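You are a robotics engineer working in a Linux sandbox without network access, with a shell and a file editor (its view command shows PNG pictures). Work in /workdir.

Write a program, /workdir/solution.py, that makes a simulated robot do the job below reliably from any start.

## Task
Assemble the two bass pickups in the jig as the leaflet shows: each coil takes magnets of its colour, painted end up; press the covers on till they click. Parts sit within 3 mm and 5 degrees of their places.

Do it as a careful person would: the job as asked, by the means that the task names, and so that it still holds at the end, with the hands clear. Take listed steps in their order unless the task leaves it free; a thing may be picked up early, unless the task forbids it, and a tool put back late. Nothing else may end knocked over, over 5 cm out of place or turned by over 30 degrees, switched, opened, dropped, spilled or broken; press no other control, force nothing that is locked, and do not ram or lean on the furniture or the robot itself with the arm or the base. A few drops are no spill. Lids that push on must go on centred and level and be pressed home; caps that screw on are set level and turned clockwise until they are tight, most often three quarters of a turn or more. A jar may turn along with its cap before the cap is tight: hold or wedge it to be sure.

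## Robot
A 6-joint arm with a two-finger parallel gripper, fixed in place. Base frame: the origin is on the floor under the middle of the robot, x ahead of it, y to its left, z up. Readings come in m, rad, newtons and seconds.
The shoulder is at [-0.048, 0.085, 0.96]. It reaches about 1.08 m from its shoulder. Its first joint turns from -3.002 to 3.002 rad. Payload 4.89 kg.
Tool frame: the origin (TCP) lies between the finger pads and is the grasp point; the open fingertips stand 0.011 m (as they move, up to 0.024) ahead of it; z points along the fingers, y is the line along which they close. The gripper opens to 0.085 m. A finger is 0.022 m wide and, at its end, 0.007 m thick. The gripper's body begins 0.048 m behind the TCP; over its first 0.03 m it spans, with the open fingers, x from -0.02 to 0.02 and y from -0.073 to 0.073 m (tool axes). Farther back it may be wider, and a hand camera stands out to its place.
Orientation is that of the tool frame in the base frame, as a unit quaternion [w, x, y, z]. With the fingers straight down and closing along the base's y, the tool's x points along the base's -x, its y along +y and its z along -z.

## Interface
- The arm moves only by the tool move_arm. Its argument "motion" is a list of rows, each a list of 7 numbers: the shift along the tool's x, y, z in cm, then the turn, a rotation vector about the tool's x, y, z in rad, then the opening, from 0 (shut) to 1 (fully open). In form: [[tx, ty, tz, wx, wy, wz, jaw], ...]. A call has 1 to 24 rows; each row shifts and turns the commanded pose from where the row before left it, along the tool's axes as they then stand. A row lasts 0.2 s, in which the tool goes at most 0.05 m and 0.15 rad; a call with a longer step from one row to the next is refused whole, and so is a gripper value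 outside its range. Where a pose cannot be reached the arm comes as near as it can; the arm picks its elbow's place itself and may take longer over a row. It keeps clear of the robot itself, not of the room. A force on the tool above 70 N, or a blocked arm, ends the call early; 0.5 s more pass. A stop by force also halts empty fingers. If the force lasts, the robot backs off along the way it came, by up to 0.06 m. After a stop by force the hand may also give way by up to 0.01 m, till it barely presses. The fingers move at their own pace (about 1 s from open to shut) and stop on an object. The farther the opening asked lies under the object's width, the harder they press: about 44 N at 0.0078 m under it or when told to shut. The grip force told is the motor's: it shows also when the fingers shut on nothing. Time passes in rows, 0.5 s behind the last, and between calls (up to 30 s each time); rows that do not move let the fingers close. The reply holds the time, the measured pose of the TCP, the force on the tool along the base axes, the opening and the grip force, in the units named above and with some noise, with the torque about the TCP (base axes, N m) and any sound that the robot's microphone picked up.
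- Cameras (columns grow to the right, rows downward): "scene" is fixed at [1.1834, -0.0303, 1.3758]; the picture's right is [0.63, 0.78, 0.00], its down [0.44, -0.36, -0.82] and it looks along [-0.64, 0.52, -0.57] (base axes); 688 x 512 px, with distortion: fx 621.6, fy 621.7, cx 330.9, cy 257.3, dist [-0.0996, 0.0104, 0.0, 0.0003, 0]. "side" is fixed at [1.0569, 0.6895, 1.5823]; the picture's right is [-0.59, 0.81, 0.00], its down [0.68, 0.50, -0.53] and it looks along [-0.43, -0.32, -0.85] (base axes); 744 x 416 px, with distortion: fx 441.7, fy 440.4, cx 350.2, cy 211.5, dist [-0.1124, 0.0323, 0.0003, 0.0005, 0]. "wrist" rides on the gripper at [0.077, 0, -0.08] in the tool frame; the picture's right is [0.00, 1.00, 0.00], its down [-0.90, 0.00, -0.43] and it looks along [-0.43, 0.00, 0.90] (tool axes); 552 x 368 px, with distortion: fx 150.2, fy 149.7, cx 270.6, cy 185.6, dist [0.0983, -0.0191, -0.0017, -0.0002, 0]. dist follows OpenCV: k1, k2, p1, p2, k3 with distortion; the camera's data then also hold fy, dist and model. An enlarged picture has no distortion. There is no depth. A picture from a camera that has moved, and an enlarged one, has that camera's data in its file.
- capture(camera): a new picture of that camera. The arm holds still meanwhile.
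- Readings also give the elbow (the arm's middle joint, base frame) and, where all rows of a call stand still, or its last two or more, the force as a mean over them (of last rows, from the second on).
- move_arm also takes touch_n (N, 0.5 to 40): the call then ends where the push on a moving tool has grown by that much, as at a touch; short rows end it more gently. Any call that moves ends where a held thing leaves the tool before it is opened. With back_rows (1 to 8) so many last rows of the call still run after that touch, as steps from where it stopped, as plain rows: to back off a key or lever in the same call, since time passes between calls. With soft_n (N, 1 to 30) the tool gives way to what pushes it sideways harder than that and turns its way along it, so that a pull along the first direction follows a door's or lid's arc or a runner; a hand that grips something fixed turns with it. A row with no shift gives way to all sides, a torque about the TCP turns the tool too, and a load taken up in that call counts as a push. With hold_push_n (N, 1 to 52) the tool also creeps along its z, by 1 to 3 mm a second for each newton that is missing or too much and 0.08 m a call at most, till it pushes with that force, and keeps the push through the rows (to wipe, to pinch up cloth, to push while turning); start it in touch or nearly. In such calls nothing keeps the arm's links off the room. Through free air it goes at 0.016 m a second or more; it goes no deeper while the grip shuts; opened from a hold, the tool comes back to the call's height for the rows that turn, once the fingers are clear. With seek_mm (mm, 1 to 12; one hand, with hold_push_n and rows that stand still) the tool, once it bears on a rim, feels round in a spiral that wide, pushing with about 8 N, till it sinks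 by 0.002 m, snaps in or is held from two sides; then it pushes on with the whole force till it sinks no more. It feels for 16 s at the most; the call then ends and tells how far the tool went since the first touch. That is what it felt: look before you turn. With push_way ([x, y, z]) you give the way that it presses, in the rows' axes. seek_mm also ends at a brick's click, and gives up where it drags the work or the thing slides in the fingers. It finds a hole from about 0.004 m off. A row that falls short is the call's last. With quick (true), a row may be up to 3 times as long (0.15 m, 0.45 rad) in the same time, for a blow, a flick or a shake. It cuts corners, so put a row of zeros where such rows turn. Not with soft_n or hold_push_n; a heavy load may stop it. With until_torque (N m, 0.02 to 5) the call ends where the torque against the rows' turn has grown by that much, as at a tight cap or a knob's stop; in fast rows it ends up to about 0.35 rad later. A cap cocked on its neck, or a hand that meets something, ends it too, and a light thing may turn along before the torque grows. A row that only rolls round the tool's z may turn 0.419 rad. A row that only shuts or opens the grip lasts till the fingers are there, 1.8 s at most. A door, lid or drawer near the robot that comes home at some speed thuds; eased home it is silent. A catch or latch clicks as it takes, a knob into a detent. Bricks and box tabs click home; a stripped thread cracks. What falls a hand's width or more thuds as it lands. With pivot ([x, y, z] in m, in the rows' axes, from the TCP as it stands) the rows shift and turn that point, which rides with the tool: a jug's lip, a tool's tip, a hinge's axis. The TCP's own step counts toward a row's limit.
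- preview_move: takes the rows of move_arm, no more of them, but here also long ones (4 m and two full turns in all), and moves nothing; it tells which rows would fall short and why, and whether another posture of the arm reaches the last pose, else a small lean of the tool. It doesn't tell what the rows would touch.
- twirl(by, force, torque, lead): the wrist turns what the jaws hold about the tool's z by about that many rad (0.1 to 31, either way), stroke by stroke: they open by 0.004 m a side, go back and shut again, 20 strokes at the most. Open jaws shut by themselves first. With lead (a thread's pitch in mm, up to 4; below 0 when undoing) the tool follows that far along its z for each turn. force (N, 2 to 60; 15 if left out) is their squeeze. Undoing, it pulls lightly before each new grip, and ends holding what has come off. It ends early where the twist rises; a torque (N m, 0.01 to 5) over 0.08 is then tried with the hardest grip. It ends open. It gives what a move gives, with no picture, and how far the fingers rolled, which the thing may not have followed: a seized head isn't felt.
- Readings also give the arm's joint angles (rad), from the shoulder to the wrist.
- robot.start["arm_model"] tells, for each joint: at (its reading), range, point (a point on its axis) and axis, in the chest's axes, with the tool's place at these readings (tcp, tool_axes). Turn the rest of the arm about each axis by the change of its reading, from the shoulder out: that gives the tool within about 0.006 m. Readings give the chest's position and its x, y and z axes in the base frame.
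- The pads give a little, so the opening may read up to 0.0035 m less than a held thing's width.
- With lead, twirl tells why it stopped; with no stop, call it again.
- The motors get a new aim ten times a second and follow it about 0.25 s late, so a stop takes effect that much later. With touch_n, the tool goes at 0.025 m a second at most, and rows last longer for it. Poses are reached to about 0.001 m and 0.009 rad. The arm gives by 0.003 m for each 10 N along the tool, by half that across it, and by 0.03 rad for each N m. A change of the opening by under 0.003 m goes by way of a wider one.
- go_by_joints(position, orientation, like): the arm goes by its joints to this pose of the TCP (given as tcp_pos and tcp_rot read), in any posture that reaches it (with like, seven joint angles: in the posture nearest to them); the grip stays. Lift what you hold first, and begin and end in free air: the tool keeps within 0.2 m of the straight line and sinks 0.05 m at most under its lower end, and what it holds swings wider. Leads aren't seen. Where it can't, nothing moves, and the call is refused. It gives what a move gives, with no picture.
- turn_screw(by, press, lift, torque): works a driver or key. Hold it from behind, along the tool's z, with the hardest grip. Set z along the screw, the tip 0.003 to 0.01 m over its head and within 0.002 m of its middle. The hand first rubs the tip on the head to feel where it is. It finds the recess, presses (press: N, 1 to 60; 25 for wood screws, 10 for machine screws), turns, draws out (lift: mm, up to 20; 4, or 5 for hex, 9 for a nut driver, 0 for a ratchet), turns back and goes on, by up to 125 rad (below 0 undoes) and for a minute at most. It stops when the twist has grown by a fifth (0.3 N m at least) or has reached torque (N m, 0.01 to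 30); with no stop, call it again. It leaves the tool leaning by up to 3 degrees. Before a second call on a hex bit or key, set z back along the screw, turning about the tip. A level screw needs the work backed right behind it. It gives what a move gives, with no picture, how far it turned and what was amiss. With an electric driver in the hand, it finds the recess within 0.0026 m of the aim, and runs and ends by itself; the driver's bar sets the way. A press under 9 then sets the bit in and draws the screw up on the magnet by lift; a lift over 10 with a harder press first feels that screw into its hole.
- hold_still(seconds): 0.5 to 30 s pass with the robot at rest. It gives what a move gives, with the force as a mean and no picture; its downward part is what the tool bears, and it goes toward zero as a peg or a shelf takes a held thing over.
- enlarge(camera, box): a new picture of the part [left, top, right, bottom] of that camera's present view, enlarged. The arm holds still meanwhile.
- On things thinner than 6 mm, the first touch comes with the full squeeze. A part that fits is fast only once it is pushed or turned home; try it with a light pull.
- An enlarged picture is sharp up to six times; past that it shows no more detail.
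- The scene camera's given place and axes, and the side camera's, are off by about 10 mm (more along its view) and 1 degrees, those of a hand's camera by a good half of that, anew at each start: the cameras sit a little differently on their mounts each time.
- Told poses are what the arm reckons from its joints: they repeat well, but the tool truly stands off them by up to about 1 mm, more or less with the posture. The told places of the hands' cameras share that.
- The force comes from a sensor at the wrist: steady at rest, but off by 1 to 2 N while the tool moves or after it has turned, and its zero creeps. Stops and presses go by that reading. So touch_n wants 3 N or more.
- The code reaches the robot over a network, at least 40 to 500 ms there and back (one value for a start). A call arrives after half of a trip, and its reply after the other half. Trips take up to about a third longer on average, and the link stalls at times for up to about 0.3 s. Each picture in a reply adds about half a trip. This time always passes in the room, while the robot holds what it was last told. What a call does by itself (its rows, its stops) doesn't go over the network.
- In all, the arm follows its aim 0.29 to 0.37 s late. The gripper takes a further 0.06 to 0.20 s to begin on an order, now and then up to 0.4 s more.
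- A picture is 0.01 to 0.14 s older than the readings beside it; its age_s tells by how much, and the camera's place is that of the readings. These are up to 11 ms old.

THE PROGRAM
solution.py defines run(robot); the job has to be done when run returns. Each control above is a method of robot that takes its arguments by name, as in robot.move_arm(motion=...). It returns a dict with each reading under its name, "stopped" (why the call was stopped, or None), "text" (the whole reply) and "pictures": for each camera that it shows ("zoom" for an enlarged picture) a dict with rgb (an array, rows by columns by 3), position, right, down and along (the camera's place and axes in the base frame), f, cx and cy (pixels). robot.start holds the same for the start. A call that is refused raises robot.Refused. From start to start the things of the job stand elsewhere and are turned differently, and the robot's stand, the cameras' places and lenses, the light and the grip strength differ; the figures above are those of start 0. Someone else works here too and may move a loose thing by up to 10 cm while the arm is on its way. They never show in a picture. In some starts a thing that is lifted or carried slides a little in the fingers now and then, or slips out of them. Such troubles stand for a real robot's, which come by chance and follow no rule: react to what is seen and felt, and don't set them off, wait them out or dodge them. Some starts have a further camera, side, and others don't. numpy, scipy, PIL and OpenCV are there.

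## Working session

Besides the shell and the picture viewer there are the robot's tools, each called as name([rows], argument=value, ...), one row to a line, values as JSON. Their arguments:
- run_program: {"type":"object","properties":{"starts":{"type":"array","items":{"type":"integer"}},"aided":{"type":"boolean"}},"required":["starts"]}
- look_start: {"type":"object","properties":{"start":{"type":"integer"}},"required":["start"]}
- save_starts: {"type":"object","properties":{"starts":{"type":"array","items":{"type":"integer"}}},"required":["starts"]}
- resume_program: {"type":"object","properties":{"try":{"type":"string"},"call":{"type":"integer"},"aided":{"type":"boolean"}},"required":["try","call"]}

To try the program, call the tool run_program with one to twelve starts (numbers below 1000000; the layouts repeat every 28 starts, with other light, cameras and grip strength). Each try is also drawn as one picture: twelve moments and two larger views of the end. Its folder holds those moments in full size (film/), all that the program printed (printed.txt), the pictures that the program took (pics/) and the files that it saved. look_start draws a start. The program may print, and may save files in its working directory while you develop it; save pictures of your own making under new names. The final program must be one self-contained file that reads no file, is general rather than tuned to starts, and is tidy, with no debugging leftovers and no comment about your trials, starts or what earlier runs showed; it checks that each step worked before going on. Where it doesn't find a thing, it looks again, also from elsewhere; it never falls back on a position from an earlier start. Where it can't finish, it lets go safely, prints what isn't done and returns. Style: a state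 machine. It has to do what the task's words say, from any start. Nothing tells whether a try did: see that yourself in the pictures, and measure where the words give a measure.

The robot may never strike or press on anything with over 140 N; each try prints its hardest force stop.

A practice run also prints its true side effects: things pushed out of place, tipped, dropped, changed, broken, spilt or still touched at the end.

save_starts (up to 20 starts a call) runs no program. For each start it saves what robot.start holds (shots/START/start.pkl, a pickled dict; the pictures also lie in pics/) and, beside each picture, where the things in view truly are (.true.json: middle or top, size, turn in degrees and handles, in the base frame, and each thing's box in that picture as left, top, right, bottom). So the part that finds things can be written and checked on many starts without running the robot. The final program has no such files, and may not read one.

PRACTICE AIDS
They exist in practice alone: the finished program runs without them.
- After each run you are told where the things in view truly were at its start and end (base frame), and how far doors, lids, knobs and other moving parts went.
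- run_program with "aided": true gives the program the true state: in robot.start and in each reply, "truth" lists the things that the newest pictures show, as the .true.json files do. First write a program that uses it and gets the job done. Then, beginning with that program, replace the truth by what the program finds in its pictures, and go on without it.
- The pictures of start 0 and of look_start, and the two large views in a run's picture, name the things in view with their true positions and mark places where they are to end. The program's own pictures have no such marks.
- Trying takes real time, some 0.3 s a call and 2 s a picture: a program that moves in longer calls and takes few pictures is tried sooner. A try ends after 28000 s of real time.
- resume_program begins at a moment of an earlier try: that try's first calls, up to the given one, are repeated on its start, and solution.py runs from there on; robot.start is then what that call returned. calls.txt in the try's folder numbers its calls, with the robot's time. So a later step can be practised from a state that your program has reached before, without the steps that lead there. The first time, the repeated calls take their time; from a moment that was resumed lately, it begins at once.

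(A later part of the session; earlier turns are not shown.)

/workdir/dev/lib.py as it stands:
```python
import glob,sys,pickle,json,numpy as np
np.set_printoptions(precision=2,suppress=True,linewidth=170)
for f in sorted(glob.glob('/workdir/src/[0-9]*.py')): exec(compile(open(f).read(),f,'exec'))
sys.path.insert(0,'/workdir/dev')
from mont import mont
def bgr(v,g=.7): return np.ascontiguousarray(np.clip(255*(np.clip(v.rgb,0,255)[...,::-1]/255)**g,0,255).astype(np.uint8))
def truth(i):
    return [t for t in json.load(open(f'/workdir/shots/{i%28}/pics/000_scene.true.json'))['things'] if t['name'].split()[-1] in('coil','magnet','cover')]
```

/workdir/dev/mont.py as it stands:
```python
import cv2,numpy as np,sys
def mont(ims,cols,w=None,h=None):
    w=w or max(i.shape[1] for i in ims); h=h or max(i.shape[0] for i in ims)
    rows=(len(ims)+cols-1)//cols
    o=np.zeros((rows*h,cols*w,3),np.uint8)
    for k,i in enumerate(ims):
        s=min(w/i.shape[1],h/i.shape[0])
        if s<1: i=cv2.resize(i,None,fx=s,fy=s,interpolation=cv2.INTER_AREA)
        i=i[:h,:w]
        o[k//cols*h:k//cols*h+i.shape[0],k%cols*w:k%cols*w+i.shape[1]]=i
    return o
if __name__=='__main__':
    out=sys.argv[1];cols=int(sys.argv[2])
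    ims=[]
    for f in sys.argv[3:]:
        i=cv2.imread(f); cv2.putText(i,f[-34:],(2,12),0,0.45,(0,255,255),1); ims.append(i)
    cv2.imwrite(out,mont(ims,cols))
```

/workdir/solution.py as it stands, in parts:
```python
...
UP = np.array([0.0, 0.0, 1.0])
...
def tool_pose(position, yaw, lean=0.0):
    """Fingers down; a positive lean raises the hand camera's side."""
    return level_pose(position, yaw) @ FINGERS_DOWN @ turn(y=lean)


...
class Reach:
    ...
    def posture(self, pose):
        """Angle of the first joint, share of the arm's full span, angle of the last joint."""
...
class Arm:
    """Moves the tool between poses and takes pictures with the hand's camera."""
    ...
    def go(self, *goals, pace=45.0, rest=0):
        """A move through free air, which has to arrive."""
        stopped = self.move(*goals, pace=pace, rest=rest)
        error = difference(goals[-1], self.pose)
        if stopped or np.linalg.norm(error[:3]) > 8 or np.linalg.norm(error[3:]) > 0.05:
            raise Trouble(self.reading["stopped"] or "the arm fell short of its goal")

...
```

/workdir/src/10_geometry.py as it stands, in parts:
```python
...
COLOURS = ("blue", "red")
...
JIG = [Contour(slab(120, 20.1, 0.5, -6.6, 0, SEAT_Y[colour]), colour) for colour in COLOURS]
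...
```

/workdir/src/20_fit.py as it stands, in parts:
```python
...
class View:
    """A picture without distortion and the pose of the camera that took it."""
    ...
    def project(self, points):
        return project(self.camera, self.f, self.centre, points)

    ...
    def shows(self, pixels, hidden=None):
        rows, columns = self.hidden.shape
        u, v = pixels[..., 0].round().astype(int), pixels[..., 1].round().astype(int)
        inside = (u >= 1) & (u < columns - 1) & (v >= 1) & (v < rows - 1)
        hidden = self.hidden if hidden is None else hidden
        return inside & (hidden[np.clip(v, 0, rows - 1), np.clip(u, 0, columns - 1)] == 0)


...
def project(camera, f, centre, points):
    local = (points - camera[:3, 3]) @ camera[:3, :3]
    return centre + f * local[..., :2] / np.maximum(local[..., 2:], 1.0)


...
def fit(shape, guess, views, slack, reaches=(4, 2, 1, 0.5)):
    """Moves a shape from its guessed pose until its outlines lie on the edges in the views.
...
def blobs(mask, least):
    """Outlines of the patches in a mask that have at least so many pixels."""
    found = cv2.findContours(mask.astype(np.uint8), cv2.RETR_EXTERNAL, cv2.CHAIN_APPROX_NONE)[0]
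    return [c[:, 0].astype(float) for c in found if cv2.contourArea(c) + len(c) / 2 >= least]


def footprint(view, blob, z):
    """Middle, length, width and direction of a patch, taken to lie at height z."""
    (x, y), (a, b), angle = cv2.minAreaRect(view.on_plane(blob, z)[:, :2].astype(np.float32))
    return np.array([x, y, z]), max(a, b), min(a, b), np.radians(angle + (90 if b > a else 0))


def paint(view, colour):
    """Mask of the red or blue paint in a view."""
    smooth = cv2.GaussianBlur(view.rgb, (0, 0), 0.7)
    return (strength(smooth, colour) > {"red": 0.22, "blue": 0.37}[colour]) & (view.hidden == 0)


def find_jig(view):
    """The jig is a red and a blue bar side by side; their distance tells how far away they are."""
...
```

run_program(starts=[28,44,49,55,22,6,11,4,9,20])

```text
start 28: the program ran to its end; ended at 27 s after 22 calls; force stops 0; side effects: none; picture: runs/007_start28/film.png
truly, at the start (base frame, m): red pickup coil middle [0.671, 0.325, 0.748], turned 157.0 degrees; red pole magnet middle [0.747, 0.618, 0.75], turned 152.0 degrees; red pole magnet middle [0.879, 0.451, 0.75], turned -27.0 degrees; red pole magnet middle [0.58, 0.339, 0.75], turned 134.0 degrees; red pole magnet middle [0.6, 0.625, 0.75], turned 160.0 degrees; blue pickup coil middle [0.519, 0.614, 0.748], turned 177.0 degrees; blue pole magnet middle [0.634, 0.427, 0.75], turned -19.0 degrees; blue pole magnet middle [0.562, 0.529, 0.75], turned 76.0 degrees; blue pole magnet middle [0.737, 0.659, 0.75], turned -38.0 degrees; blue pole magnet middle [0.757, 0.333, 0.75], turned 64.0 degrees; black pickup cover middle [0.49, 0.405, 0.748], turned -180.0 degrees; cream pickup cover middle [0.523, 0.3, 0.748], turned 6.0 degrees;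 magnet rack middle [0.81, 0.505, 0.744], turned 0.0 degrees; spare gear wheel middle [0.855, 0.335, 0.744], turned 180.0 degrees
truly, at the end (base frame, m): red pickup coil middle [0.671, 0.325, 0.748], turned 157.0 degrees; red pole magnet middle [0.747, 0.618, 0.75], turned 152.0 degrees; red pole magnet middle [0.879, 0.451, 0.75], turned -27.0 degrees; red pole magnet middle [0.58, 0.339, 0.75], turned 134.0 degrees; red pole magnet middle [0.6, 0.625, 0.75], turned 160.0 degrees; blue pickup coil middle [0.519, 0.614, 0.748], turned 177.0 degrees; blue pole magnet middle [0.634, 0.427, 0.75], turned -19.0 degrees; blue pole magnet middle [0.562, 0.529, 0.75], turned 76.0 degrees; blue pole magnet middle [0.737, 0.659, 0.75], turned -38.0 degrees; blue pole magnet middle [0.757, 0.333, 0.75], turned 64.0 degrees; black pickup cover middle [0.49, 0.405, 0.748], turned -180.0 degrees; cream pickup cover middle [0.523, 0.3, 0.748], turned 6.0 degrees; leaflet middle [0.672, 0.797, 0.873], turned 6.0 degrees; magnet rack middle [0.81, 0.505, 0.744], turned 0.0 degrees; scrap tray middle [0.96, 0.535, 0.754], turned 0.0 degrees; spare gear wheel middle [0.855, 0.335, 0.744], turned 180.0 degrees
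MISS 90
[-2.8  5.8 -9.3] [13.  7.  4.] [665.92 504.71 777.51] -4.3 0.49

start 44: the program ran to its end; ended at 34 s after 22 calls; force stops 0; side effects: none; picture: runs/007_start44/film.png
truly, at the start (base frame, m): red pickup coil middle [0.541, 0.527, 0.748], turned -83.0 degrees; red pole magnet middle [0.747, 0.404, 0.75], turned 149.0 degrees; red pole magnet middle [0.852, 0.427, 0.752], turned 35.0 degrees; red pole magnet middle [0.661, 0.356, 0.75], turned -114.0 degrees; red pole magnet middle [0.628, 0.551, 0.75], turned -19.0 degrees; blue pickup coil middle [0.48, 0.446, 0.748], turned 96.0 degrees; blue pole magnet middle [0.774, 0.255, 0.75], turned -172.0 degrees; blue pole magnet middle [0.706, 0.355, 0.75], turned -16.0 degrees; blue pole magnet middle [0.795, 0.361, 0.75], turned -60.0 degrees; blue pole magnet middle [0.712, 0.554, 0.75], turned -9.0 degrees; black pickup cover middle [0.59, 0.329, 0.748], turned -148.0 degrees; cream pickup cover middle [0.703, 0.29, 0.748], turned -152.0 degrees
truly, at the end (base frame, m): red pickup coil middle [0.541, 0.527, 0.748], turned -83.0 degrees; red pole magnet middle [0.747, 0.404, 0.75], turned 149.0 degrees; red pole magnet middle [0.852, 0.427, 0.752], turned 35.0 degrees; red pole magnet middle [0.661, 0.356, 0.75], turned -114.0 degrees; red pole magnet middle [0.628, 0.551, 0.75], turned -19.0 degrees; blue pickup coil middle [0.48, 0.446, 0.748], turned 96.0 degrees; blue pole magnet middle [0.774, 0.255, 0.75], turned -172.0 degrees; blue pole magnet middle [0.706, 0.355, 0.75], turned -16.0 degrees; blue pole magnet middle [0.795, 0.361, 0.75], turned -60.0 degrees; blue pole magnet middle [0.712, 0.554, 0.75], turned -9.0 degrees; black pickup cover middle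 [0.59, 0.329, 0.748], turned -148.0 degrees; cream pickup cover middle [0.703, 0.29, 0.748], turned -152.0 degrees; leaflet middle [0.728, 0.731, 0.873], turned -10.0 degrees; magnet rack middle [0.823, 0.487, 0.744], turned 6.0 degrees; scrap tray middle [0.96, 0.485, 0.754], turned 0.0 degrees; spare gear wheel middle [0.855, 0.285, 0.744], turned 180.0 degrees
[ 2.2  1.5 -5. ] [-3. -4.  9.] [664.74 454.67 761.11] -2.2 0.15

start 49: the program ran to its end; ended at 36 s after 22 calls; force stops 0; side effects: none; picture: runs/007_start49/film.png
truly, at the start (base frame, m): red pickup coil middle [0.509, 0.615, 0.748], turned 10.0 degrees; red pole magnet middle [0.466, 0.367, 0.75], turned -179.0 degrees; red pole magnet middle [0.37, 0.62, 0.75], turned 97.0 degrees; red pole magnet middle [0.547, 0.409, 0.75], turned 172.0 degrees; red pole magnet middle [0.711, 0.419, 0.75], turned -27.0 degrees; blue pickup coil middle [0.354, 0.404, 0.748], turned -144.0 degrees; blue pole magnet middle [0.598, 0.631, 0.75], turned -11.0 degrees; blue pole magnet middle [0.668, 0.484, 0.752], turned -90.0 degrees; blue pole magnet middle [0.515, 0.39, 0.75], turned -81.0 degrees; blue pole magnet middle [0.683, 0.611, 0.75], turned 57.0 degrees; black pickup cover middle [0.389, 0.542, 0.748], turned -83.0 degrees; cream pickup cover middle [0.606, 0.335, 0.748], turned -46.0 degrees; spare gear wheel middle [0.705, 0.335, 0.744], turned -180.0 degrees; thumb nut middle [0.829, 0.343, 0.818], turned 180.0 degrees; magnet rack middle [0.647, 0.506, 0.744], turned -2.0 degrees; stripped gear wheel middle [0.829, 0.343, 0.805], turned 180.0 degrees
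truly, at the end (base frame, m): red pickup coil middle [0.509, 0.615, 0.748], turned 10.0 degrees; red pole magnet middle [0.466, 0.367, 0.75], turned -179.0 degrees; red pole magnet middle [0.37, 0.62, 0.75], turned 97.0 degrees; red pole magnet middle [0.547, 0.409, 0.75], turned 172.0 degrees; red pole magnet middle [0.711, 0.419, 0.75], turned -27.0 degrees; blue pickup coil middle [0.354, 0.404, 0.748], turned -144.0 degrees; blue pole magnet middle [0.598, 0.631, 0.75], turned -11.0 degrees; blue pole magnet middle [0.668, 0.484, 0.752], turned -90.0 degrees; blue pole magnet middle [0.515, 0.39, 0.75], turned -81.0 degrees; blue pole magnet middle [0.683, 0.611, 0.75], turned 57.0 degrees; black pickup cover middle [0.389, 0.542, 0.748], turned -83.0 degrees; cream pickup cover middle [0.606, 0.335, 0.748], turned -46.0 degrees; leaflet middle [0.63, 0.774, 0.873], turned -5.0 degrees; magnet rack middle [0.647, 0.506, 0.744], turned -2.0 degrees; scrap tray middle [0.81, 0.535, 0.754], turned 0.0 degrees; spare gear wheel middle [0.705, 0.335, 0.744], turned -180.0 degrees
[  1.7   7.8 -22.9] [2. 1. 8.] [514.78 505.31 781.45] 1.1 0.49

start 55: the program ran to its end; ended at 36 s after 22 calls; force stops 0; side effects: none; picture: runs/007_start55/film.png
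truly, at the start (base frame, m): red pickup coil middle [0.506, 0.364, 0.748], turned 85.0 degrees; red pole magnet middle [0.681, 0.326, 0.75], turned -9.0 degrees; red pole magnet middle [0.558, 0.289, 0.75], turned -130.0 degrees; red pole magnet middle [0.662, 0.434, 0.75], turned 64.0 degrees; red pole magnet middle [0.771, 0.424, 0.75], turned 14.0 degrees; blue pickup coil middle [0.445, 0.564, 0.748], turned 107.0 degrees; blue pole magnet middle [0.628, 0.416, 0.75], turned 81.0 degrees; blue pole magnet middle [0.642, 0.368, 0.75], turned 13.0 degrees; blue pole magnet middle [0.668, 0.655, 0.745], turned 26.0 degrees; blue pole magnet middle [0.581, 0.386, 0.75], turned -89.0 degrees; black pickup cover middle [0.388, 0.428, 0.748], turned 24.0 degrees; cream pickup cover middle [0.401, 0.288, 0.748], turned 50.0 degrees
truly, at the end (base frame, m): red pickup coil middle [0.506, 0.364, 0.748], turned 85.0 degrees; red pole magnet middle [0.681, 0.326, 0.75], turned -9.0 degrees; red pole magnet middle [0.558, 0.289, 0.75], turned -130.0 degrees; red pole magnet middle [0.662, 0.434, 0.75], turned 64.0 degrees; red pole magnet middle [0.771, 0.424, 0.75], turned 14.0 degrees; blue pickup coil middle [0.445, 0.564, 0.748], turned 107.0 degrees; blue pole magnet middle [0.628, 0.416, 0.75], turned 81.0 degrees; blue pole magnet middle [0.642, 0.368, 0.75], turned 13.0 degrees; blue pole magnet middle [0.668, 0.655, 0.745], turned 26.0 degrees; blue pole magnet middle [0.581, 0.386, 0.75], turned -89.0 degrees; black pickup cover middle [0.388, 0.428, 0.748], turned 24.0 degrees; cream pickup cover middle [0.401, 0.288, 0.748], turned 50.0 degrees; leaflet middle [0.588, 0.801, 0.873], turned -5.0 degrees; magnet rack middle [0.7, 0.56, 0.744], turned 25.0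 degrees; scrap tray middle [0.86, 0.535, 0.754], turned 0.0 degrees; spare gear wheel middle [0.755, 0.335, 0.744], turned -180.0 degrees
MISS 190
MISS 90
[3.9 1.2 1.3] [-10.   3.  -7.] [563.62 505.22 767.87] 8.7 0.35

start 22: the program ran to its end; ended at 27 s after 22 calls; force stops 0; side effects: none; picture: runs/007_start22/film.png
truly, at the start (base frame, m): red pickup coil middle [0.629, 0.385, 0.748], turned -76.0 degrees; red pole magnet middle [0.511, 0.666, 0.75], turned -60.0 degrees; red pole magnet middle [0.754, 0.42, 0.75], turned -129.0 degrees; red pole magnet middle [0.64, 0.681, 0.75], turned 130.0 degrees; red pole magnet middle [0.718, 0.636, 0.75], turned -54.0 degrees; blue pickup coil middle [0.509, 0.583, 0.748], turned -61.0 degrees; blue pole magnet middle [0.719, 0.465, 0.75], turned -111.0 degrees; blue pole magnet middle [0.747, 0.457, 0.75], turned 139.0 degrees; blue pole magnet middle [0.586, 0.477, 0.75], turned 28.0 degrees; blue pole magnet middle [0.819, 0.421, 0.75], turned -160.0 degrees; black pickup cover middle [0.499, 0.417, 0.748], turned 49.0 degrees; cream pickup cover middle [0.703, 0.382, 0.748], turned 79.0 degrees
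truly, at the end (base frame, m): red pickup coil middle [0.629, 0.385, 0.748], turned -76.0 degrees; red pole magnet middle [0.511, 0.666, 0.75], turned -60.0 degrees; red pole magnet middle [0.754, 0.42, 0.75], turned -129.0 degrees; red pole magnet middle [0.64, 0.681, 0.75], turned 130.0 degrees; red pole magnet middle [0.718, 0.636, 0.75], turned -54.0 degrees; blue pickup coil middle [0.509, 0.583, 0.748], turned -61.0 degrees; blue pole magnet middle [0.719, 0.465, 0.75], turned -111.0 degrees; blue pole magnet middle [0.747, 0.457, 0.75], turned 139.0 degrees; blue pole magnet middle [0.586, 0.477, 0.75], turned 28.0 degrees; blue pole magnet middle [0.819, 0.421, 0.75], turned -160.0 degrees; black pickup cover middle [0.499, 0.417, 0.748], turned 49.0 degrees; cream pickup cover middle [0.703, 0.382, 0.748], turned 79.0 degrees; leaflet middle [0.711, 0.824, 0.873], turned 3.0 degrees; magnet rack middle [0.81, 0.555, 0.744], turned 0.0 degrees; scrap tray middle [0.96, 0.585, 0.754], turned 0.0 degrees; spare gear wheel middle [0.855, 0.385, 0.744], turned -180.0 degrees
MISS 90
[-2.9 -3.3 -2.1] [ 4.  1. -3.] [664.85 554.74 753.15] -0.9 0.11

start 6: the program ran to its end; ended at 30 s after 22 calls; force stops 0; side effects: none; picture: runs/007_start6/film.png
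truly, at the start (base frame, m): red pickup coil middle [0.417, 0.584, 0.748], turned -171.0 degrees; red pole magnet middle [0.251, 0.376, 0.75], turned 178.0 degrees; red pole magnet middle [0.267, 0.596, 0.75], turned -101.0 degrees; red pole magnet middle [0.601, 0.562, 0.75], turned -125.0 degrees; red pole magnet middle [0.518, 0.585, 0.75], turned 115.0 degrees; blue pickup coil middle [0.389, 0.241, 0.748], turned -169.0 degrees; blue pole magnet middle [0.267, 0.448, 0.75], turned 48.0 degrees; blue pole magnet middle [0.363, 0.492, 0.75], turned 48.0 degrees; blue pole magnet middle [0.692, 0.558, 0.75], turned -61.0 degrees; blue pole magnet middle [0.532, 0.298, 0.75], turned 46.0 degrees; black pickup cover middle [0.293, 0.497, 0.748], turned -5.0 degrees; cream pickup cover middle [0.408, 0.355, 0.748], turned 12.0 degrees; spare gear wheel middle [0.655, 0.285, 0.744], turned 180.0 degrees; thumb nut middle [0.779, 0.293, 0.818], turned 180.0 degrees; nylon thrust washer middle [0.779, 0.293, 0.812], turned 180.0 degrees; stripped gear wheel middle [0.779, 0.293, 0.805], turned 180.0 degrees
truly, at the end (base frame, m): red pickup coil middle [0.417, 0.584, 0.748], turned -171.0 degrees; red pole magnet middle [0.251, 0.376, 0.75], turned 178.0 degrees; red pole magnet middle [0.267, 0.596, 0.75], turned -101.0 degrees; red pole magnet middle [0.601, 0.562, 0.75], turned -125.0 degrees; red pole magnet middle [0.518, 0.585, 0.75], turned 115.0 degrees; blue pickup coil middle [0.389, 0.241, 0.748], turned -169.0 degrees; blue pole magnet middle [0.267, 0.448, 0.75], turned 48.0 degrees; blue pole magnet middle [0.363, 0.492, 0.75], turned 48.0 degrees; blue pole magnet middle [0.692, 0.558, 0.75], turned -61.0 degrees; blue pole magnet middle [0.532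, 0.298, 0.75], turned 46.0 degrees; black pickup cover middle [0.293, 0.497, 0.748], turned -5.0 degrees; cream pickup cover middle [0.408, 0.355, 0.748], turned 12.0 degrees; leaflet middle [0.534, 0.726, 0.873], turned 0.0 degrees; magnet rack middle [0.61, 0.455, 0.744], turned 0.0 degrees; scrap tray middle [0.76, 0.485, 0.754], turned 0.0 degrees; spare gear wheel middle [0.655, 0.285, 0.744], turned 180.0 degrees
[-3.6 -0.5  0.3] [-3. 16. -1.] [464.71 455.19 766.69] 1.5 0.13

start 11: the program ran to its end; ended at 35 s after 22 calls; force stops 0; side effects: none; picture: runs/007_start11/film.png
truly, at the start (base frame, m): red pickup coil middle [0.354, 0.439, 0.748], turned -177.0 degrees; red pole magnet middle [0.615, 0.623, 0.75], turned -140.0 degrees; red pole magnet middle [0.39, 0.502, 0.75], turned -89.0 degrees; red pole magnet middle [0.583, 0.388, 0.75], turned 154.0 degrees; red pole magnet middle [0.625, 0.34, 0.75], turned -49.0 degrees; blue pickup coil middle [0.322, 0.588, 0.748], turned -111.0 degrees; blue pole magnet middle [0.676, 0.37, 0.75], turned -118.0 degrees; blue pole magnet middle [0.371, 0.387, 0.75], turned 8.0 degrees; blue pole magnet middle [0.647, 0.388, 0.75], turned 68.0 degrees; blue pole magnet middle [0.619, 0.417, 0.75], turned -3.0 degrees; black pickup cover middle [0.391, 0.309, 0.748], turned 112.0 degrees; cream pickup cover middle [0.502, 0.32, 0.748], turned 108.0 degrees; spare gear wheel middle [0.705, 0.335, 0.744], turned -180.0 degrees; thumb nut middle [0.829, 0.343, 0.818], turned 180.0 degrees; stripped gear wheel middle [0.829, 0.343, 0.805], turned 180.0 degrees; thumb nut middle [0.829, 0.397, 0.818], turned 180.0 degrees
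truly, at the end (base frame, m): red pickup coil middle [0.354, 0.439, 0.748], turned -177.0 degrees; red pole magnet middle [0.615, 0.623, 0.75], turned -140.0 degrees; red pole magnet middle [0.39, 0.502, 0.75], turned -89.0 degrees; red pole magnet middle [0.583, 0.388, 0.75], turned 154.0 degrees; red pole magnet middle [0.625, 0.34, 0.75], turned -49.0 degrees; blue pickup coil middle [0.322, 0.588, 0.748], turned -111.0 degrees; blue pole magnet middle [0.676, 0.37, 0.75], turned -118.0 degrees; blue pole magnet middle [0.371, 0.387, 0.75], turned 8.0 degrees; blue pole magnet middle [0.647, 0.388, 0.75], turned 68.0 degrees; blue pole magnet middle [0.619, 0.417, 0.75], turned -3.0 degrees; black pickup cover middle [0.391, 0.309, 0.748], turned 112.0 degrees; cream pickup cover middle [0.502, 0.32, 0.748], turned 108.0 degrees; leaflet middle [0.567, 0.774, 0.873], turned -4.0 degrees; magnet rack middle [0.66, 0.505, 0.744], turned 0.0 degrees; scrap tray middle [0.81, 0.535, 0.754], turned 0.0 degrees; spare gear wheel middle [0.705, 0.335, 0.744], turned -180.0 degrees
MISS 90
[-0.4  0.2  3. ] [-5.  7. -4.] [514.83 505.04 759.83] 2.5 0.36

start 4: the program ran to its end; ended at 33 s after 22 calls; force stops 0; side effects: none; picture: runs/007_start4/film.png
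truly, at the start (base frame, m): red pickup coil middle [0.522, 0.439, 0.748], turned 100.0 degrees; red pole magnet middle [0.737, 0.272, 0.75], turned 157.0 degrees; red pole magnet middle [0.699, 0.23, 0.75], turned 81.0 degrees; red pole magnet middle [0.726, 0.526, 0.75], turned -80.0 degrees; red pole magnet middle [0.695, 0.305, 0.75], turned 5.0 degrees; blue pickup coil middle [0.526, 0.217, 0.748], turned -168.0 degrees; blue pole magnet middle [0.835, 0.534, 0.75], turned -117.0 degrees; blue pole magnet middle [0.471, 0.529, 0.75], turned 145.0 degrees; blue pole magnet middle [0.573, 0.507, 0.75], turned 105.0 degrees; blue pole magnet middle [0.651, 0.238, 0.75], turned -67.0 degrees; black pickup cover middle [0.495, 0.286, 0.748], turned -1.0 degrees; cream pickup cover middle [0.769, 0.211, 0.748], turned -21.0 degrees
truly, at the end (base frame, m): red pickup coil middle [0.522, 0.439, 0.748], turned 100.0 degrees; red pole magnet middle [0.737, 0.272, 0.75], turned 157.0 degrees; red pole magnet middle [0.699, 0.23, 0.75], turned 81.0 degrees; red pole magnet middle [0.726, 0.526, 0.75], turned -80.0 degrees; red pole magnet middle [0.695, 0.305, 0.75], turned 5.0 degrees; blue pickup coil middle [0.526, 0.217, 0.748], turned -168.0 degrees; blue pole magnet middle [0.835, 0.534, 0.75], turned -117.0 degrees; blue pole magnet middle [0.471, 0.529, 0.75], turned 145.0 degrees; blue pole magnet middle [0.573, 0.507, 0.75], turned 105.0 degrees; blue pole magnet middle [0.651, 0.238, 0.75], turned -67.0 degrees; black pickup cover middle [0.495, 0.286, 0.748], turned -1.0 degrees; cream pickup cover middle [0.769, 0.211, 0.748], turned -21.0 degrees; leaflet middle [0.661, 0.69, 0.873], turned 7.0 degrees; magnet rack middle [0.81, 0.405, 0.744],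 turned 0.0 degrees; scrap tray middle [0.96, 0.435, 0.754], turned 0.0 degrees; spare gear wheel middle [0.855, 0.235, 0.744], turned 180.0 degrees
MISS 190
MISS 90
[-2.8  1.  -2.1] [-5.  6. -6.] [665.   404.51 759.51] -0.5 0.19

start 9: the program ran to its end; ended at 29 s after 22 calls; force stops 0; side effects: none; picture: runs/007_start9/film.png
truly, at the start (base frame, m): red pickup coil middle [0.444, 0.438, 0.748], turned -171.0 degrees; red pole magnet middle [0.644, 0.578, 0.75], turned 178.0 degrees; red pole magnet middle [0.74, 0.569, 0.75], turned 126.0 degrees; red pole magnet middle [0.698, 0.22, 0.75], turned -112.0 degrees; red pole magnet middle [0.822, 0.522, 0.75], turned -60.0 degrees; blue pickup coil middle [0.577, 0.345, 0.748], turned -3.0 degrees; blue pole magnet middle [0.519, 0.247, 0.75], turned 138.0 degrees; blue pole magnet middle [0.679, 0.555, 0.75], turned -148.0 degrees; blue pole magnet middle [0.748, 0.263, 0.75], turned -35.0 degrees; blue pole magnet middle [0.695, 0.385, 0.75], turned 21.0 degrees; black pickup cover middle [0.456, 0.282, 0.748], turned -62.0 degrees; cream pickup cover middle [0.6, 0.257, 0.748], turned -137.0 degrees
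truly, at the end (base frame, m): red pickup coil middle [0.444, 0.438, 0.748], turned -171.0 degrees; red pole magnet middle [0.644, 0.578, 0.75], turned 178.0 degrees; red pole magnet middle [0.74, 0.569, 0.75], turned 126.0 degrees; red pole magnet middle [0.698, 0.22, 0.75], turned -112.0 degrees; red pole magnet middle [0.822, 0.522, 0.75], turned -60.0 degrees; blue pickup coil middle [0.577, 0.345, 0.748], turned -3.0 degrees; blue pole magnet middle [0.519, 0.247, 0.75], turned 138.0 degrees; blue pole magnet middle [0.679, 0.555, 0.75], turned -148.0 degrees; blue pole magnet middle [0.748, 0.263, 0.75], turned -35.0 degrees; blue pole magnet middle [0.695, 0.385, 0.75], turned 21.0 degrees; black pickup cover middle [0.456, 0.282, 0.748], turned -62.0 degrees; cream pickup cover middle [0.6, 0.257, 0.748], turned -137.0 degrees; leaflet middle [0.658, 0.742, 0.873], turned -8.0 degrees; magnet rack middle [0.76, 0.455, 0.744], turned 0.0 degrees; scrap tray middle [0.91, 0.485, 0.754], turned 0.0 degrees; spare gear wheel middle [0.805, 0.285, 0.744], turned -180.0 degrees
[-3.8 -5.6  1.6] [-6. 12.  5.] [615.08 454.71 756.3 ] -1.0 0.24

start 20: the program ran to its end; ended at 28 s after 22 calls; force stops 0; side effects: none; picture: runs/007_start20/film.png
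truly, at the start (base frame, m): red pickup coil middle [0.293, 0.608, 0.748], turned 25.0 degrees; red pole magnet middle [0.678, 0.624, 0.75], turned -76.0 degrees; red pole magnet middle [0.671, 0.416, 0.75], turned -178.0 degrees; red pole magnet middle [0.421, 0.338, 0.75], turned 38.0 degrees; red pole magnet middle [0.559, 0.608, 0.75], turned 20.0 degrees; blue pickup coil middle [0.338, 0.486, 0.748], turned 82.0 degrees; blue pole magnet middle [0.6, 0.38, 0.75], turned -4.0 degrees; blue pole magnet middle [0.528, 0.643, 0.75], turned -109.0 degrees; blue pole magnet middle [0.455, 0.354, 0.75], turned -77.0 degrees; blue pole magnet middle [0.365, 0.369, 0.75], turned 167.0 degrees; black pickup cover middle [0.26, 0.331, 0.748], turned -84.0 degrees; cream pickup cover middle [0.535, 0.338, 0.748], turned -90.0 degrees; spare gear wheel middle [0.655, 0.335, 0.744], turned 180.0 degrees; thumb nut middle [0.779, 0.343, 0.818], turned 180.0 degrees; nylon thrust washer middle [0.779, 0.343, 0.812], turned 180.0 degrees; stripped gear wheel middle [0.779, 0.343, 0.805], turned 180.0 degrees
truly, at the end (base frame, m): red pickup coil middle [0.293, 0.608, 0.748], turned 25.0 degrees; red pole magnet middle [0.678, 0.624, 0.75], turned -76.0 degrees; red pole magnet middle [0.671, 0.416, 0.75], turned -178.0 degrees; red pole magnet middle [0.421, 0.338, 0.75], turned 38.0 degrees; red pole magnet middle [0.559, 0.608, 0.75], turned 20.0 degrees; blue pickup coil middle [0.338, 0.486, 0.748], turned 82.0 degrees; blue pole magnet middle [0.6, 0.38, 0.75], turned -4.0 degrees; blue pole magnet middle [0.528, 0.643, 0.75], turned -109.0 degrees; blue pole magnet middle [0.455, 0.354, 0.75], turned -77.0 degrees; blue pole magnet middle [0.365, 0.369, 0.75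], turned 167.0 degrees; black pickup cover middle [0.26, 0.331, 0.748], turned -84.0 degrees; cream pickup cover middle [0.535, 0.338, 0.748], turned -90.0 degrees; leaflet middle [0.453, 0.776, 0.873], turned -2.0 degrees; magnet rack middle [0.61, 0.505, 0.744], turned 0.0 degrees; scrap tray middle [0.76, 0.535, 0.754], turned 0.0 degrees; spare gear wheel middle [0.655, 0.335, 0.744], turned 180.0 degrees
MISS 90
[ 2.4 -4.1 -2.4] [-1. -4. -8.] [464.82 505.16 755.1 ] -0.3 0.31
```

```bash
cd /workdir; cat >> dev/lib.py <<'E'
def load(f):
    d=pickle.load(open(f,'rb'))
    d['V']={}
    for t,p,tool,op in d['views']: d['V'].setdefault(t,[]).append(View(p,tool,d['mount'],op))
    return d
E
cat > dev/t3.py <<'E'
from lib import *
ims=[]
for s in (28,55,49,4):
    d=load(f'runs/007_start{s}/data.pkl')
    for v in d['V']['cal'][:2]+[d['V']['sur'][0],d['V']['sur'][3]]:
        im=bgr(v,1); im[cv2.Canny(v.hidden*255,1,1)>0]=(0,255,0)
        ims.append(im)
cv2.imwrite('dev/m1.png',mont(ims,4,500,337))
E
python dev/t3.py
```

```text
(no output)
```

View /workdir/dev/m1.png

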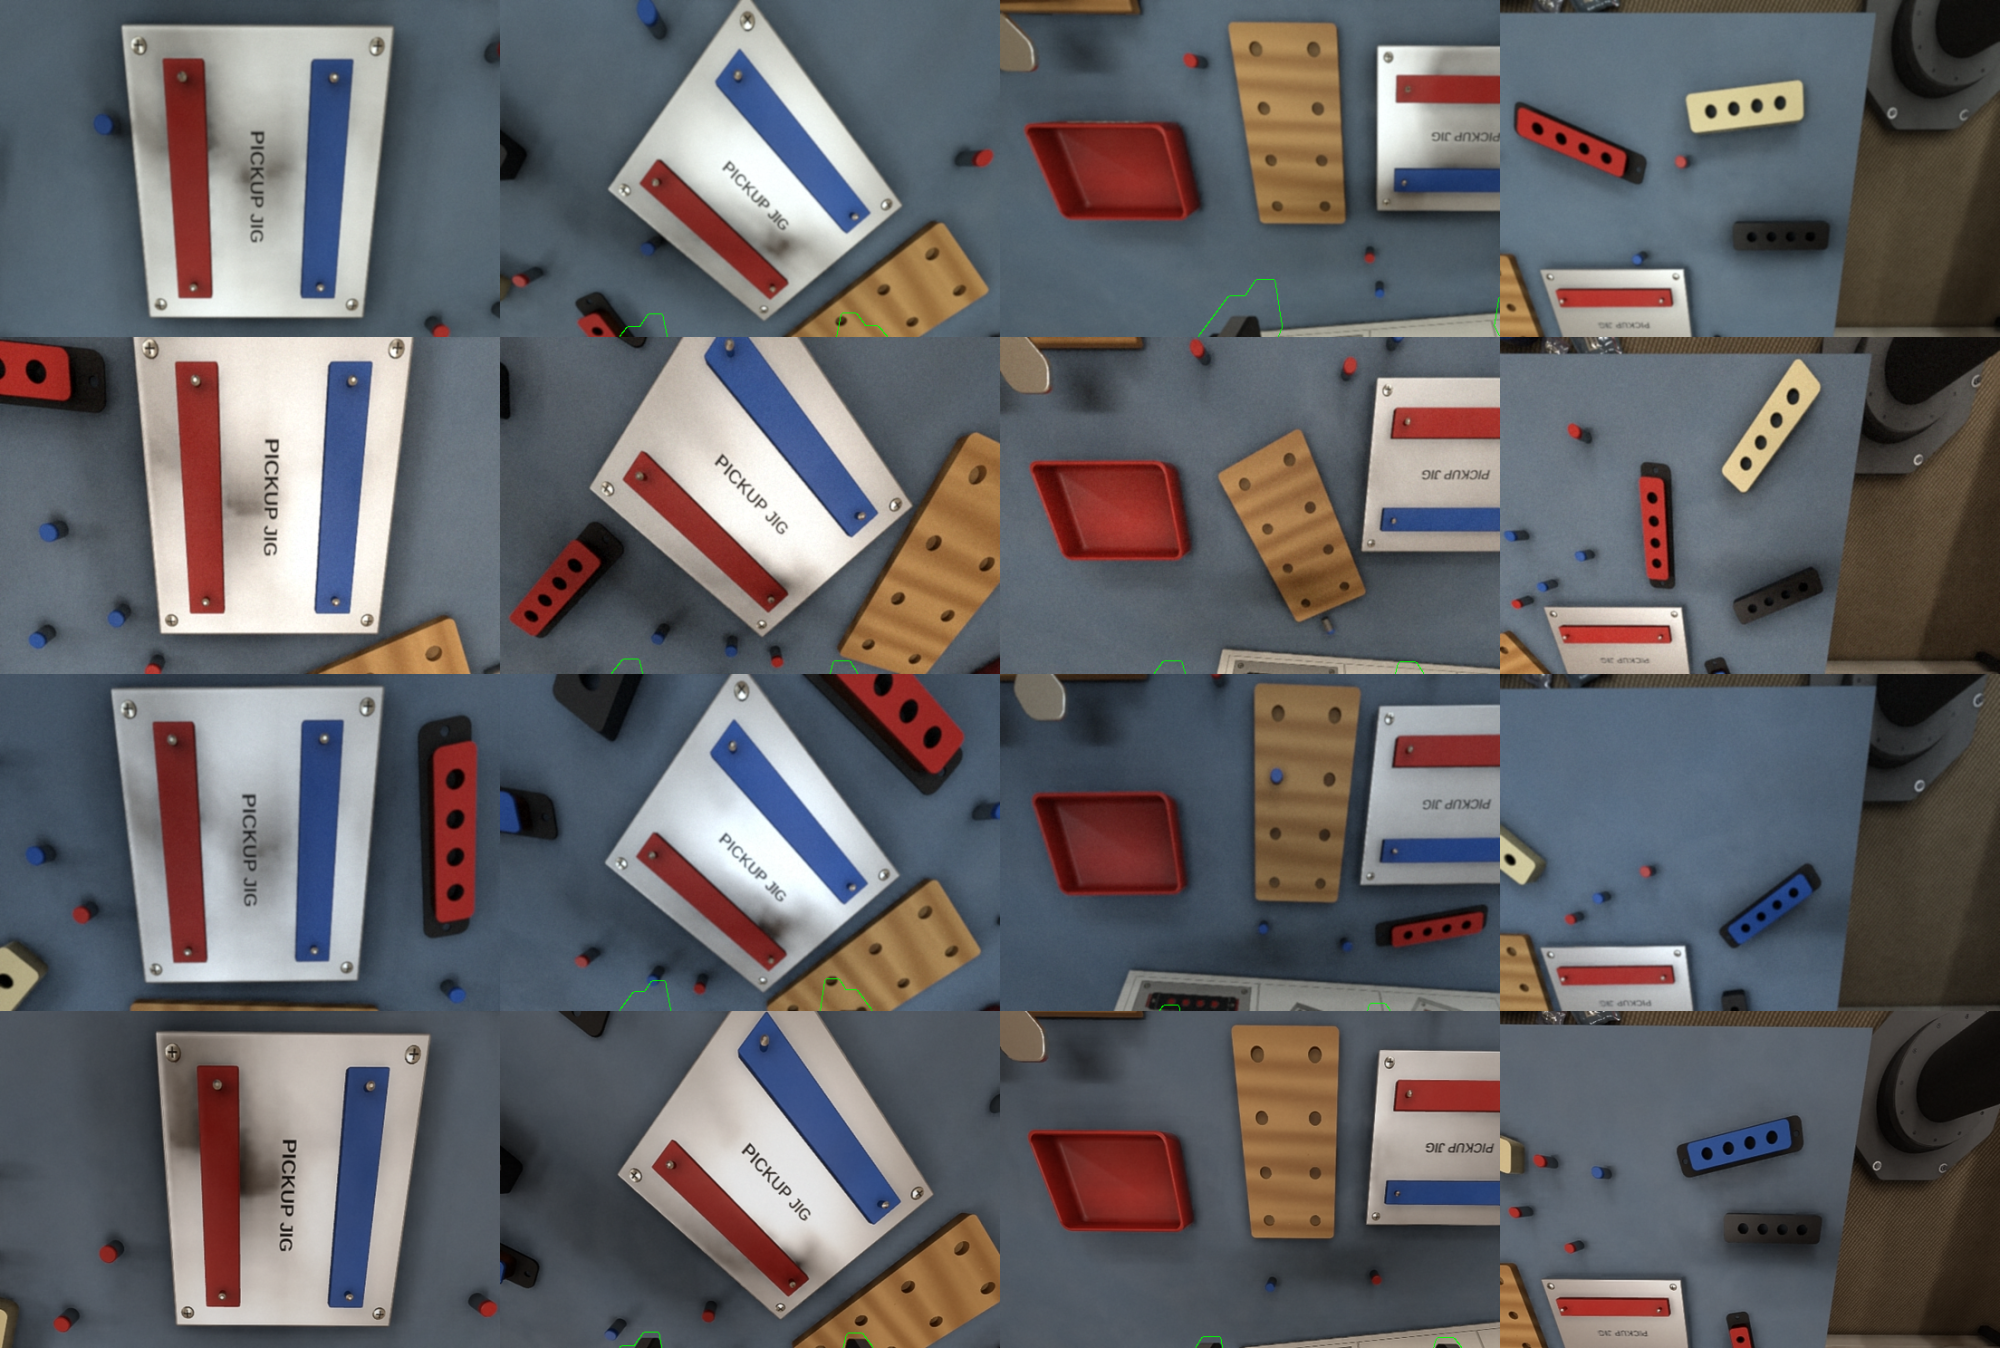

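```bash
cd /workdir; cat > dev/t4.py <<'E'
from lib import *
for s in (28,44,49,55,22,6,11,4,9,20):
    d=load(f'runs/007_start{s}/data.pkl'); o=[]
    for v in d['V']['cal']:
        f=fit(JIG,d['jig'],[v],(20,20,20,.03,.03,.1),(6,4,2,1,.5)); o.append((f.support*100).astype(int).tolist())
    print(s,o)
    def lc(c): return np.log((c[...,[2,2]]+6)/(c[...,[0,1]]+6))
    t=[];tm=[];b=[];bm=[]
    dz=d['jig'][2,3]-759
    for v in d['V']['sur']:
        sm=cv2.GaussianBlur(v.rgb,(0,0),1); L=lc(sm); m=(L[...,0]>.1)&(L[...,0]<.8); m=ndimage.binary_erosion(m,iterations=4)
        med=np.median(L[m],0); tm.append(med); t.append(np.percentile(L[m]-med,[1,99.5],axis=0).T.ravel())
        for x in truth(s):
            if x['name']=='blue pole magnet' and not x['tilt']:
                p=v.project(np.r_[np.array(x['centre'][:2])*1000,x['foot_top_z'][1]*1000+dz])
                if v.shows(p): bm.append(L[int(p[1]+.5),int(p[0]+.5)]-med)
    print('   table',np.min(tm,0),np.max(tm,0),'dev',np.min(t,0)[[0,2]],np.max(t,0)[[1,3]],'mag',np.min(bm,0),np.median(bm,0))
E
python dev/t4.py
```

```text
28 [[100, 94], [100, 85], [98, 100], [96, 100], [96, 96]]
   table [0.24 0.09] [0.25 0.1 ] dev [-0.04 -0.02] [0.46 0.32] mag [0.33 0.26] [0.77 0.44]
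44 [[99, 90], [100, 96], [100, 100], [100, 100], [99, 99]]
   table [0.27 0.13] [0.28 0.13] dev [-0.04 -0.02] [0.47 0.32] mag [0.61 0.38] [0.74 0.43]
49 [[100, 88], [99, 73], [98, 100], [88, 99], [99, 86]]
   table [0.33 0.15] [0.34 0.16] dev [-0.06 -0.03] [0.06 0.04] mag [0.5  0.33] [0.73 0.43]
55 [[100, 100], [100, 100], [100, 100], [97, 100], [98, 99]]
   table [0.16 0.08] [0.17 0.08] dev [-0.04 -0.03] [0.54 0.36] mag [0.36 0.27] [0.65 0.38]
22 [[100, 100], [100, 100], [100, 100], [100, 100], [99, 100]]
   table [0.26 0.12] [0.27 0.13] dev [-0.03 -0.02] [0.48 0.33] mag [0.47 0.32] [0.69 0.41]
6 [[100, 100], [100, 99], [100, 100], [100, 100], [99, 99]]
   table [0.25 0.14] [0.26 0.14] dev [-0.05 -0.03] [0.48 0.33] mag [0.34 0.27] [0.86 0.47]
11 [[100, 100], [100, 100], [99, 100], [98, 100], [98, 99]]
   table [0.22 0.11] [0.23 0.12] dev [-0.05 -0.03] [0.5  0.34] mag [0.49 0.34] [0.63 0.39]
4 [[100, 100], [100, 99], [100, 100], [100, 100], [99, 100]]
   table [0.16 0.08] [0.17 0.09] dev [-0.04 -0.03] [0.56 0.37] mag [0.62 0.39] [0.79 0.46]
9 [[100, 100], [100, 100], [100, 100], [100, 100], [98, 99]]
   table [0.3  0.15] [0.3  0.15] dev [-0.04 -0.03] [0.36 0.27] mag [0.64 0.4 ] [0.76 0.45]
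20 [[100, 100], [100, 100], [100, 100], [99, 100], [99, 99]]
   table [0.19 0.11] [0.2  0.11] dev [-0.05 -0.03] [0.51 0.35] mag [0.35 0.27] [0.73 0.43]
```

```bash
cd /workdir; cat > dev/t4.py <<'E'
from lib import *
for s,k in ((55,0),(55,1),(28,1),(4,0)):
    d=load(f'runs/007_start{s}/data.pkl'); v=d['V']['cal'][k]
    for c in COLOURS:
        print(s,c,[np.r_[footprint(v,b,d['jig'][2,3])] for b in blobs(paint(v,c),1000)])
    f=find_jig(v); print(f and f.support)
E
python dev/t4.py
```

```text
55 blue []
55 red [array([565.71, 469.64, 767.87, 118.45,  19.53,   0.01]), array([510.63, 393.38, 767.87,  34.61,  22.11,   1.49])]
None
55 blue [array([524.57, 540.37, 767.87,  38.82,  18.92,   3.14])]
55 red [array([508.42, 367.29, 767.87,  88.96,  22.27,   1.49]), array([564.8 , 469.6 , 767.87, 119.12,  19.69,   0.01])]
None
28 blue [array([698.51, 540.6 , 777.51,  52.84,  17.48,   3.14]), array([639.2 , 540.64, 777.51,  63.47,  18.22,   3.13])]
28 red [array([665.98, 469.32, 777.51, 118.37,  19.59,   3.14])]
None
4 blue [array([702.36, 443.02, 759.51,  42.86,  11.92,   0.01]), array([641.94, 441.44, 759.51,  44.37,  13.65,   0.25])]
4 red [array([665.17, 368.67, 759.51, 119.09,  20.11,   0.01])]
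None
```

```bash
cd /workdir; cat > dev/exp.py <<'E'
def run(robot):
    np.set_printoptions(precision=2,suppress=True,linewidth=200)
    arm=Arm(robot)
    G=tool_pose([665,540,830],0); arm.go(tool_pose([600,480,950],0),G); arm.go(G); arm.go(G)
    q=arm.reach.posture(G)[0]; rad=np.array([605,540,0.]); rad/=np.linalg.norm(rad); tan=np.array([-rad[1],rad[0],0])
    R=G[:3,:3]; cur=np.zeros(3); rng=np.random.default_rng(0)
    def mv(pts,rest=0,**kw):
        nonlocal cur
        rows=[]
        for p in pts:
            rows.append([*map(float,R.T@(p-cur)/10),0,0,0,1]); cur=p
        r=robot.move_arm(motion=rows+[[0,0,0,0,0,0,1]]*rest,**kw)
        e=np.array(r['tcp_pos'])*1000-G[:3,3]-cur
        return [e@tan,e@rad,e[2]]
    def test(name,f):
        o=[]
        for k in range(8):
            t=np.r_[rng.uniform(-1,1,2),0]
            a=mv(f(t)); b=mv([t-UP*1,t-UP*2,t-UP*3])
            o.append(a+b)
        o=np.array(o); print(name,'mean',o.mean(0),'std',o.std(0),'tan',o[:,0],o[:,3])
    test('direct',lambda t:[t+UP*3,t])
    test('tan2',lambda t:[t+UP*3+tan*2]*2+[t])
    test('tan4',lambda t:[t+UP*3+tan*4]*2+[t])
    test('tan-4',lambda t:[t+UP*3-tan*4]*2+[t])
    test('tan4slow',lambda t:[t+(UP*3+tan*4)*s for s in (1,1,.75,.5,.25,0)])
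    test('tan10',lambda t:[t+(UP*5+tan*10)*s for s in (1,1,0)])
    test('dither',lambda t:[t+UP*3*abs(s)+tan*2*s for s in (1,-.85,.7,-.55,.4,-.3,.2,-.1,0)])
E
cat src/[0-9]*.py dev/exp.py > solution.py
```

```text
(no output)
```

run_program(starts=[0])

```text
start 0: the program ran to its end; ended at 181 s after 115 calls; force stops 0; side effects: none; picture: runs/008_start0/film.png
truly, at the start (base frame, m): red pickup coil middle [0.671, 0.325, 0.748], turned 157.0 degrees; red pole magnet middle [0.747, 0.618, 0.75], turned 152.0 degrees; red pole magnet middle [0.879, 0.451, 0.75], turned -27.0 degrees; red pole magnet middle [0.58, 0.339, 0.75], turned 134.0 degrees; red pole magnet middle [0.6, 0.625, 0.75], turned 160.0 degrees; blue pickup coil middle [0.519, 0.614, 0.748], turned 177.0 degrees; blue pole magnet middle [0.634, 0.427, 0.75], turned -19.0 degrees; blue pole magnet middle [0.562, 0.529, 0.75], turned 76.0 degrees; blue pole magnet middle [0.737, 0.659, 0.75], turned -38.0 degrees; blue pole magnet middle [0.757, 0.333, 0.75], turned 64.0 degrees; black pickup cover middle [0.49, 0.405, 0.748], turned -180.0 degrees; cream pickup cover middle [0.523, 0.3, 0.748], turned 6.0 degrees
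truly, at the end (base frame, m): red pickup coil middle [0.671, 0.325, 0.748], turned 157.0 degrees; red pole magnet middle [0.747, 0.618, 0.75], turned 152.0 degrees; red pole magnet middle [0.879, 0.451, 0.75], turned -27.0 degrees; red pole magnet middle [0.58, 0.339, 0.75], turned 134.0 degrees; red pole magnet middle [0.6, 0.625, 0.75], turned 160.0 degrees; blue pickup coil middle [0.519, 0.614, 0.748], turned 177.0 degrees; blue pole magnet middle [0.634, 0.427, 0.75], turned -19.0 degrees; blue pole magnet middle [0.562, 0.529, 0.75], turned 76.0 degrees; blue pole magnet middle [0.737, 0.659, 0.75], turned -38.0 degrees; blue pole magnet middle [0.757, 0.333, 0.75], turned 64.0 degrees; black pickup cover middle [0.49, 0.405, 0.748], turned -180.0 degrees; cream pickup cover middle [0.523, 0.3, 0.748], turned 6.0 degrees; magnet rack middle [0.81, 0.505, 0.744], turned 0.0 degrees; leaflet middle [0.672, 0.797, 0.873], turned 6.0 degrees; spare gear wheel middle [0.855, 0.335, 0.744], turned 180.0 degrees; scrap tray middle [0.96, 0.535, 0.754], turned 0.0 degrees
direct mean [-0.09 -0.11  0.3  -0.09 -0.21  0.24] std [0.2  0.17 0.2  0.24 0.18 0.11] tan [ 0.15 -0.39 -0.06 -0.17 -0.35  0.15  0.08 -0.15] [ 0.09 -0.27 -0.3  -0.1  -0.34 -0.01  0.44 -0.22]
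tan2 mean [ 0.1  -0.28  0.15  0.1  -0.31  0.29] std [0.23 0.27 0.22 0.2  0.31 0.23] tan [-0.26  0.1   0.27 -0.24  0.39  0.07  0.11  0.38] [-0.12  0.24  0.06 -0.17  0.1   0.    0.17  0.51]
tan4 mean [-0.02 -0.56  0.3  -0.04 -0.51  0.17] std [0.2  0.19 0.19 0.26 0.22 0.2 ] tan [ 0.27 -0.02  0.33 -0.12 -0.04 -0.18 -0.23 -0.17] [ 0.06  0.19  0.4  -0.46 -0.04 -0.31 -0.01 -0.17]
tan-4 mean [ 0.03 -0.64  0.2   0.04 -0.55  0.02] std [0.12 0.3  0.25 0.14 0.3  0.24] tan [-0.12  0.01  0.18 -0.04 -0.09  0.16 -0.04  0.22] [ 0.02 -0.2   0.26  0.17 -0.08 -0.04  0.03  0.14]
tan4slow mean [ 0.16  0.6  -0.8   0.33  0.67 -0.75] std [0.18 0.65 0.42 0.13 0.59 0.39] tan [-0.07  0.23  0.38  0.47  0.02 -0.04  0.1   0.2 ] [0.36 0.38 0.38 0.54 0.38 0.18 0.1  0.28]
tan10 mean [ 0.27  1.3  -1.26  0.2   1.42 -1.27] std [0.23 0.17 0.12 0.25 0.18 0.19] tan [ 0.44  0.33  0.54  0.47 -0.02  0.1   0.42 -0.09] [ 0.52  0.14  0.53  0.34  0.13  0.1   0.15 -0.29]
dither mean [-0.4   0.92 -1.31 -0.52  0.91 -1.4 ] std [0.32 0.2  0.26 0.23 0.18 0.19] tan [-0.45 -0.27 -0.37 -0.62 -0.77  0.35 -0.51 -0.55] [-0.32 -0.49 -0.23 -0.47 -0.97 -0.36 -0.79 -0.56]
```

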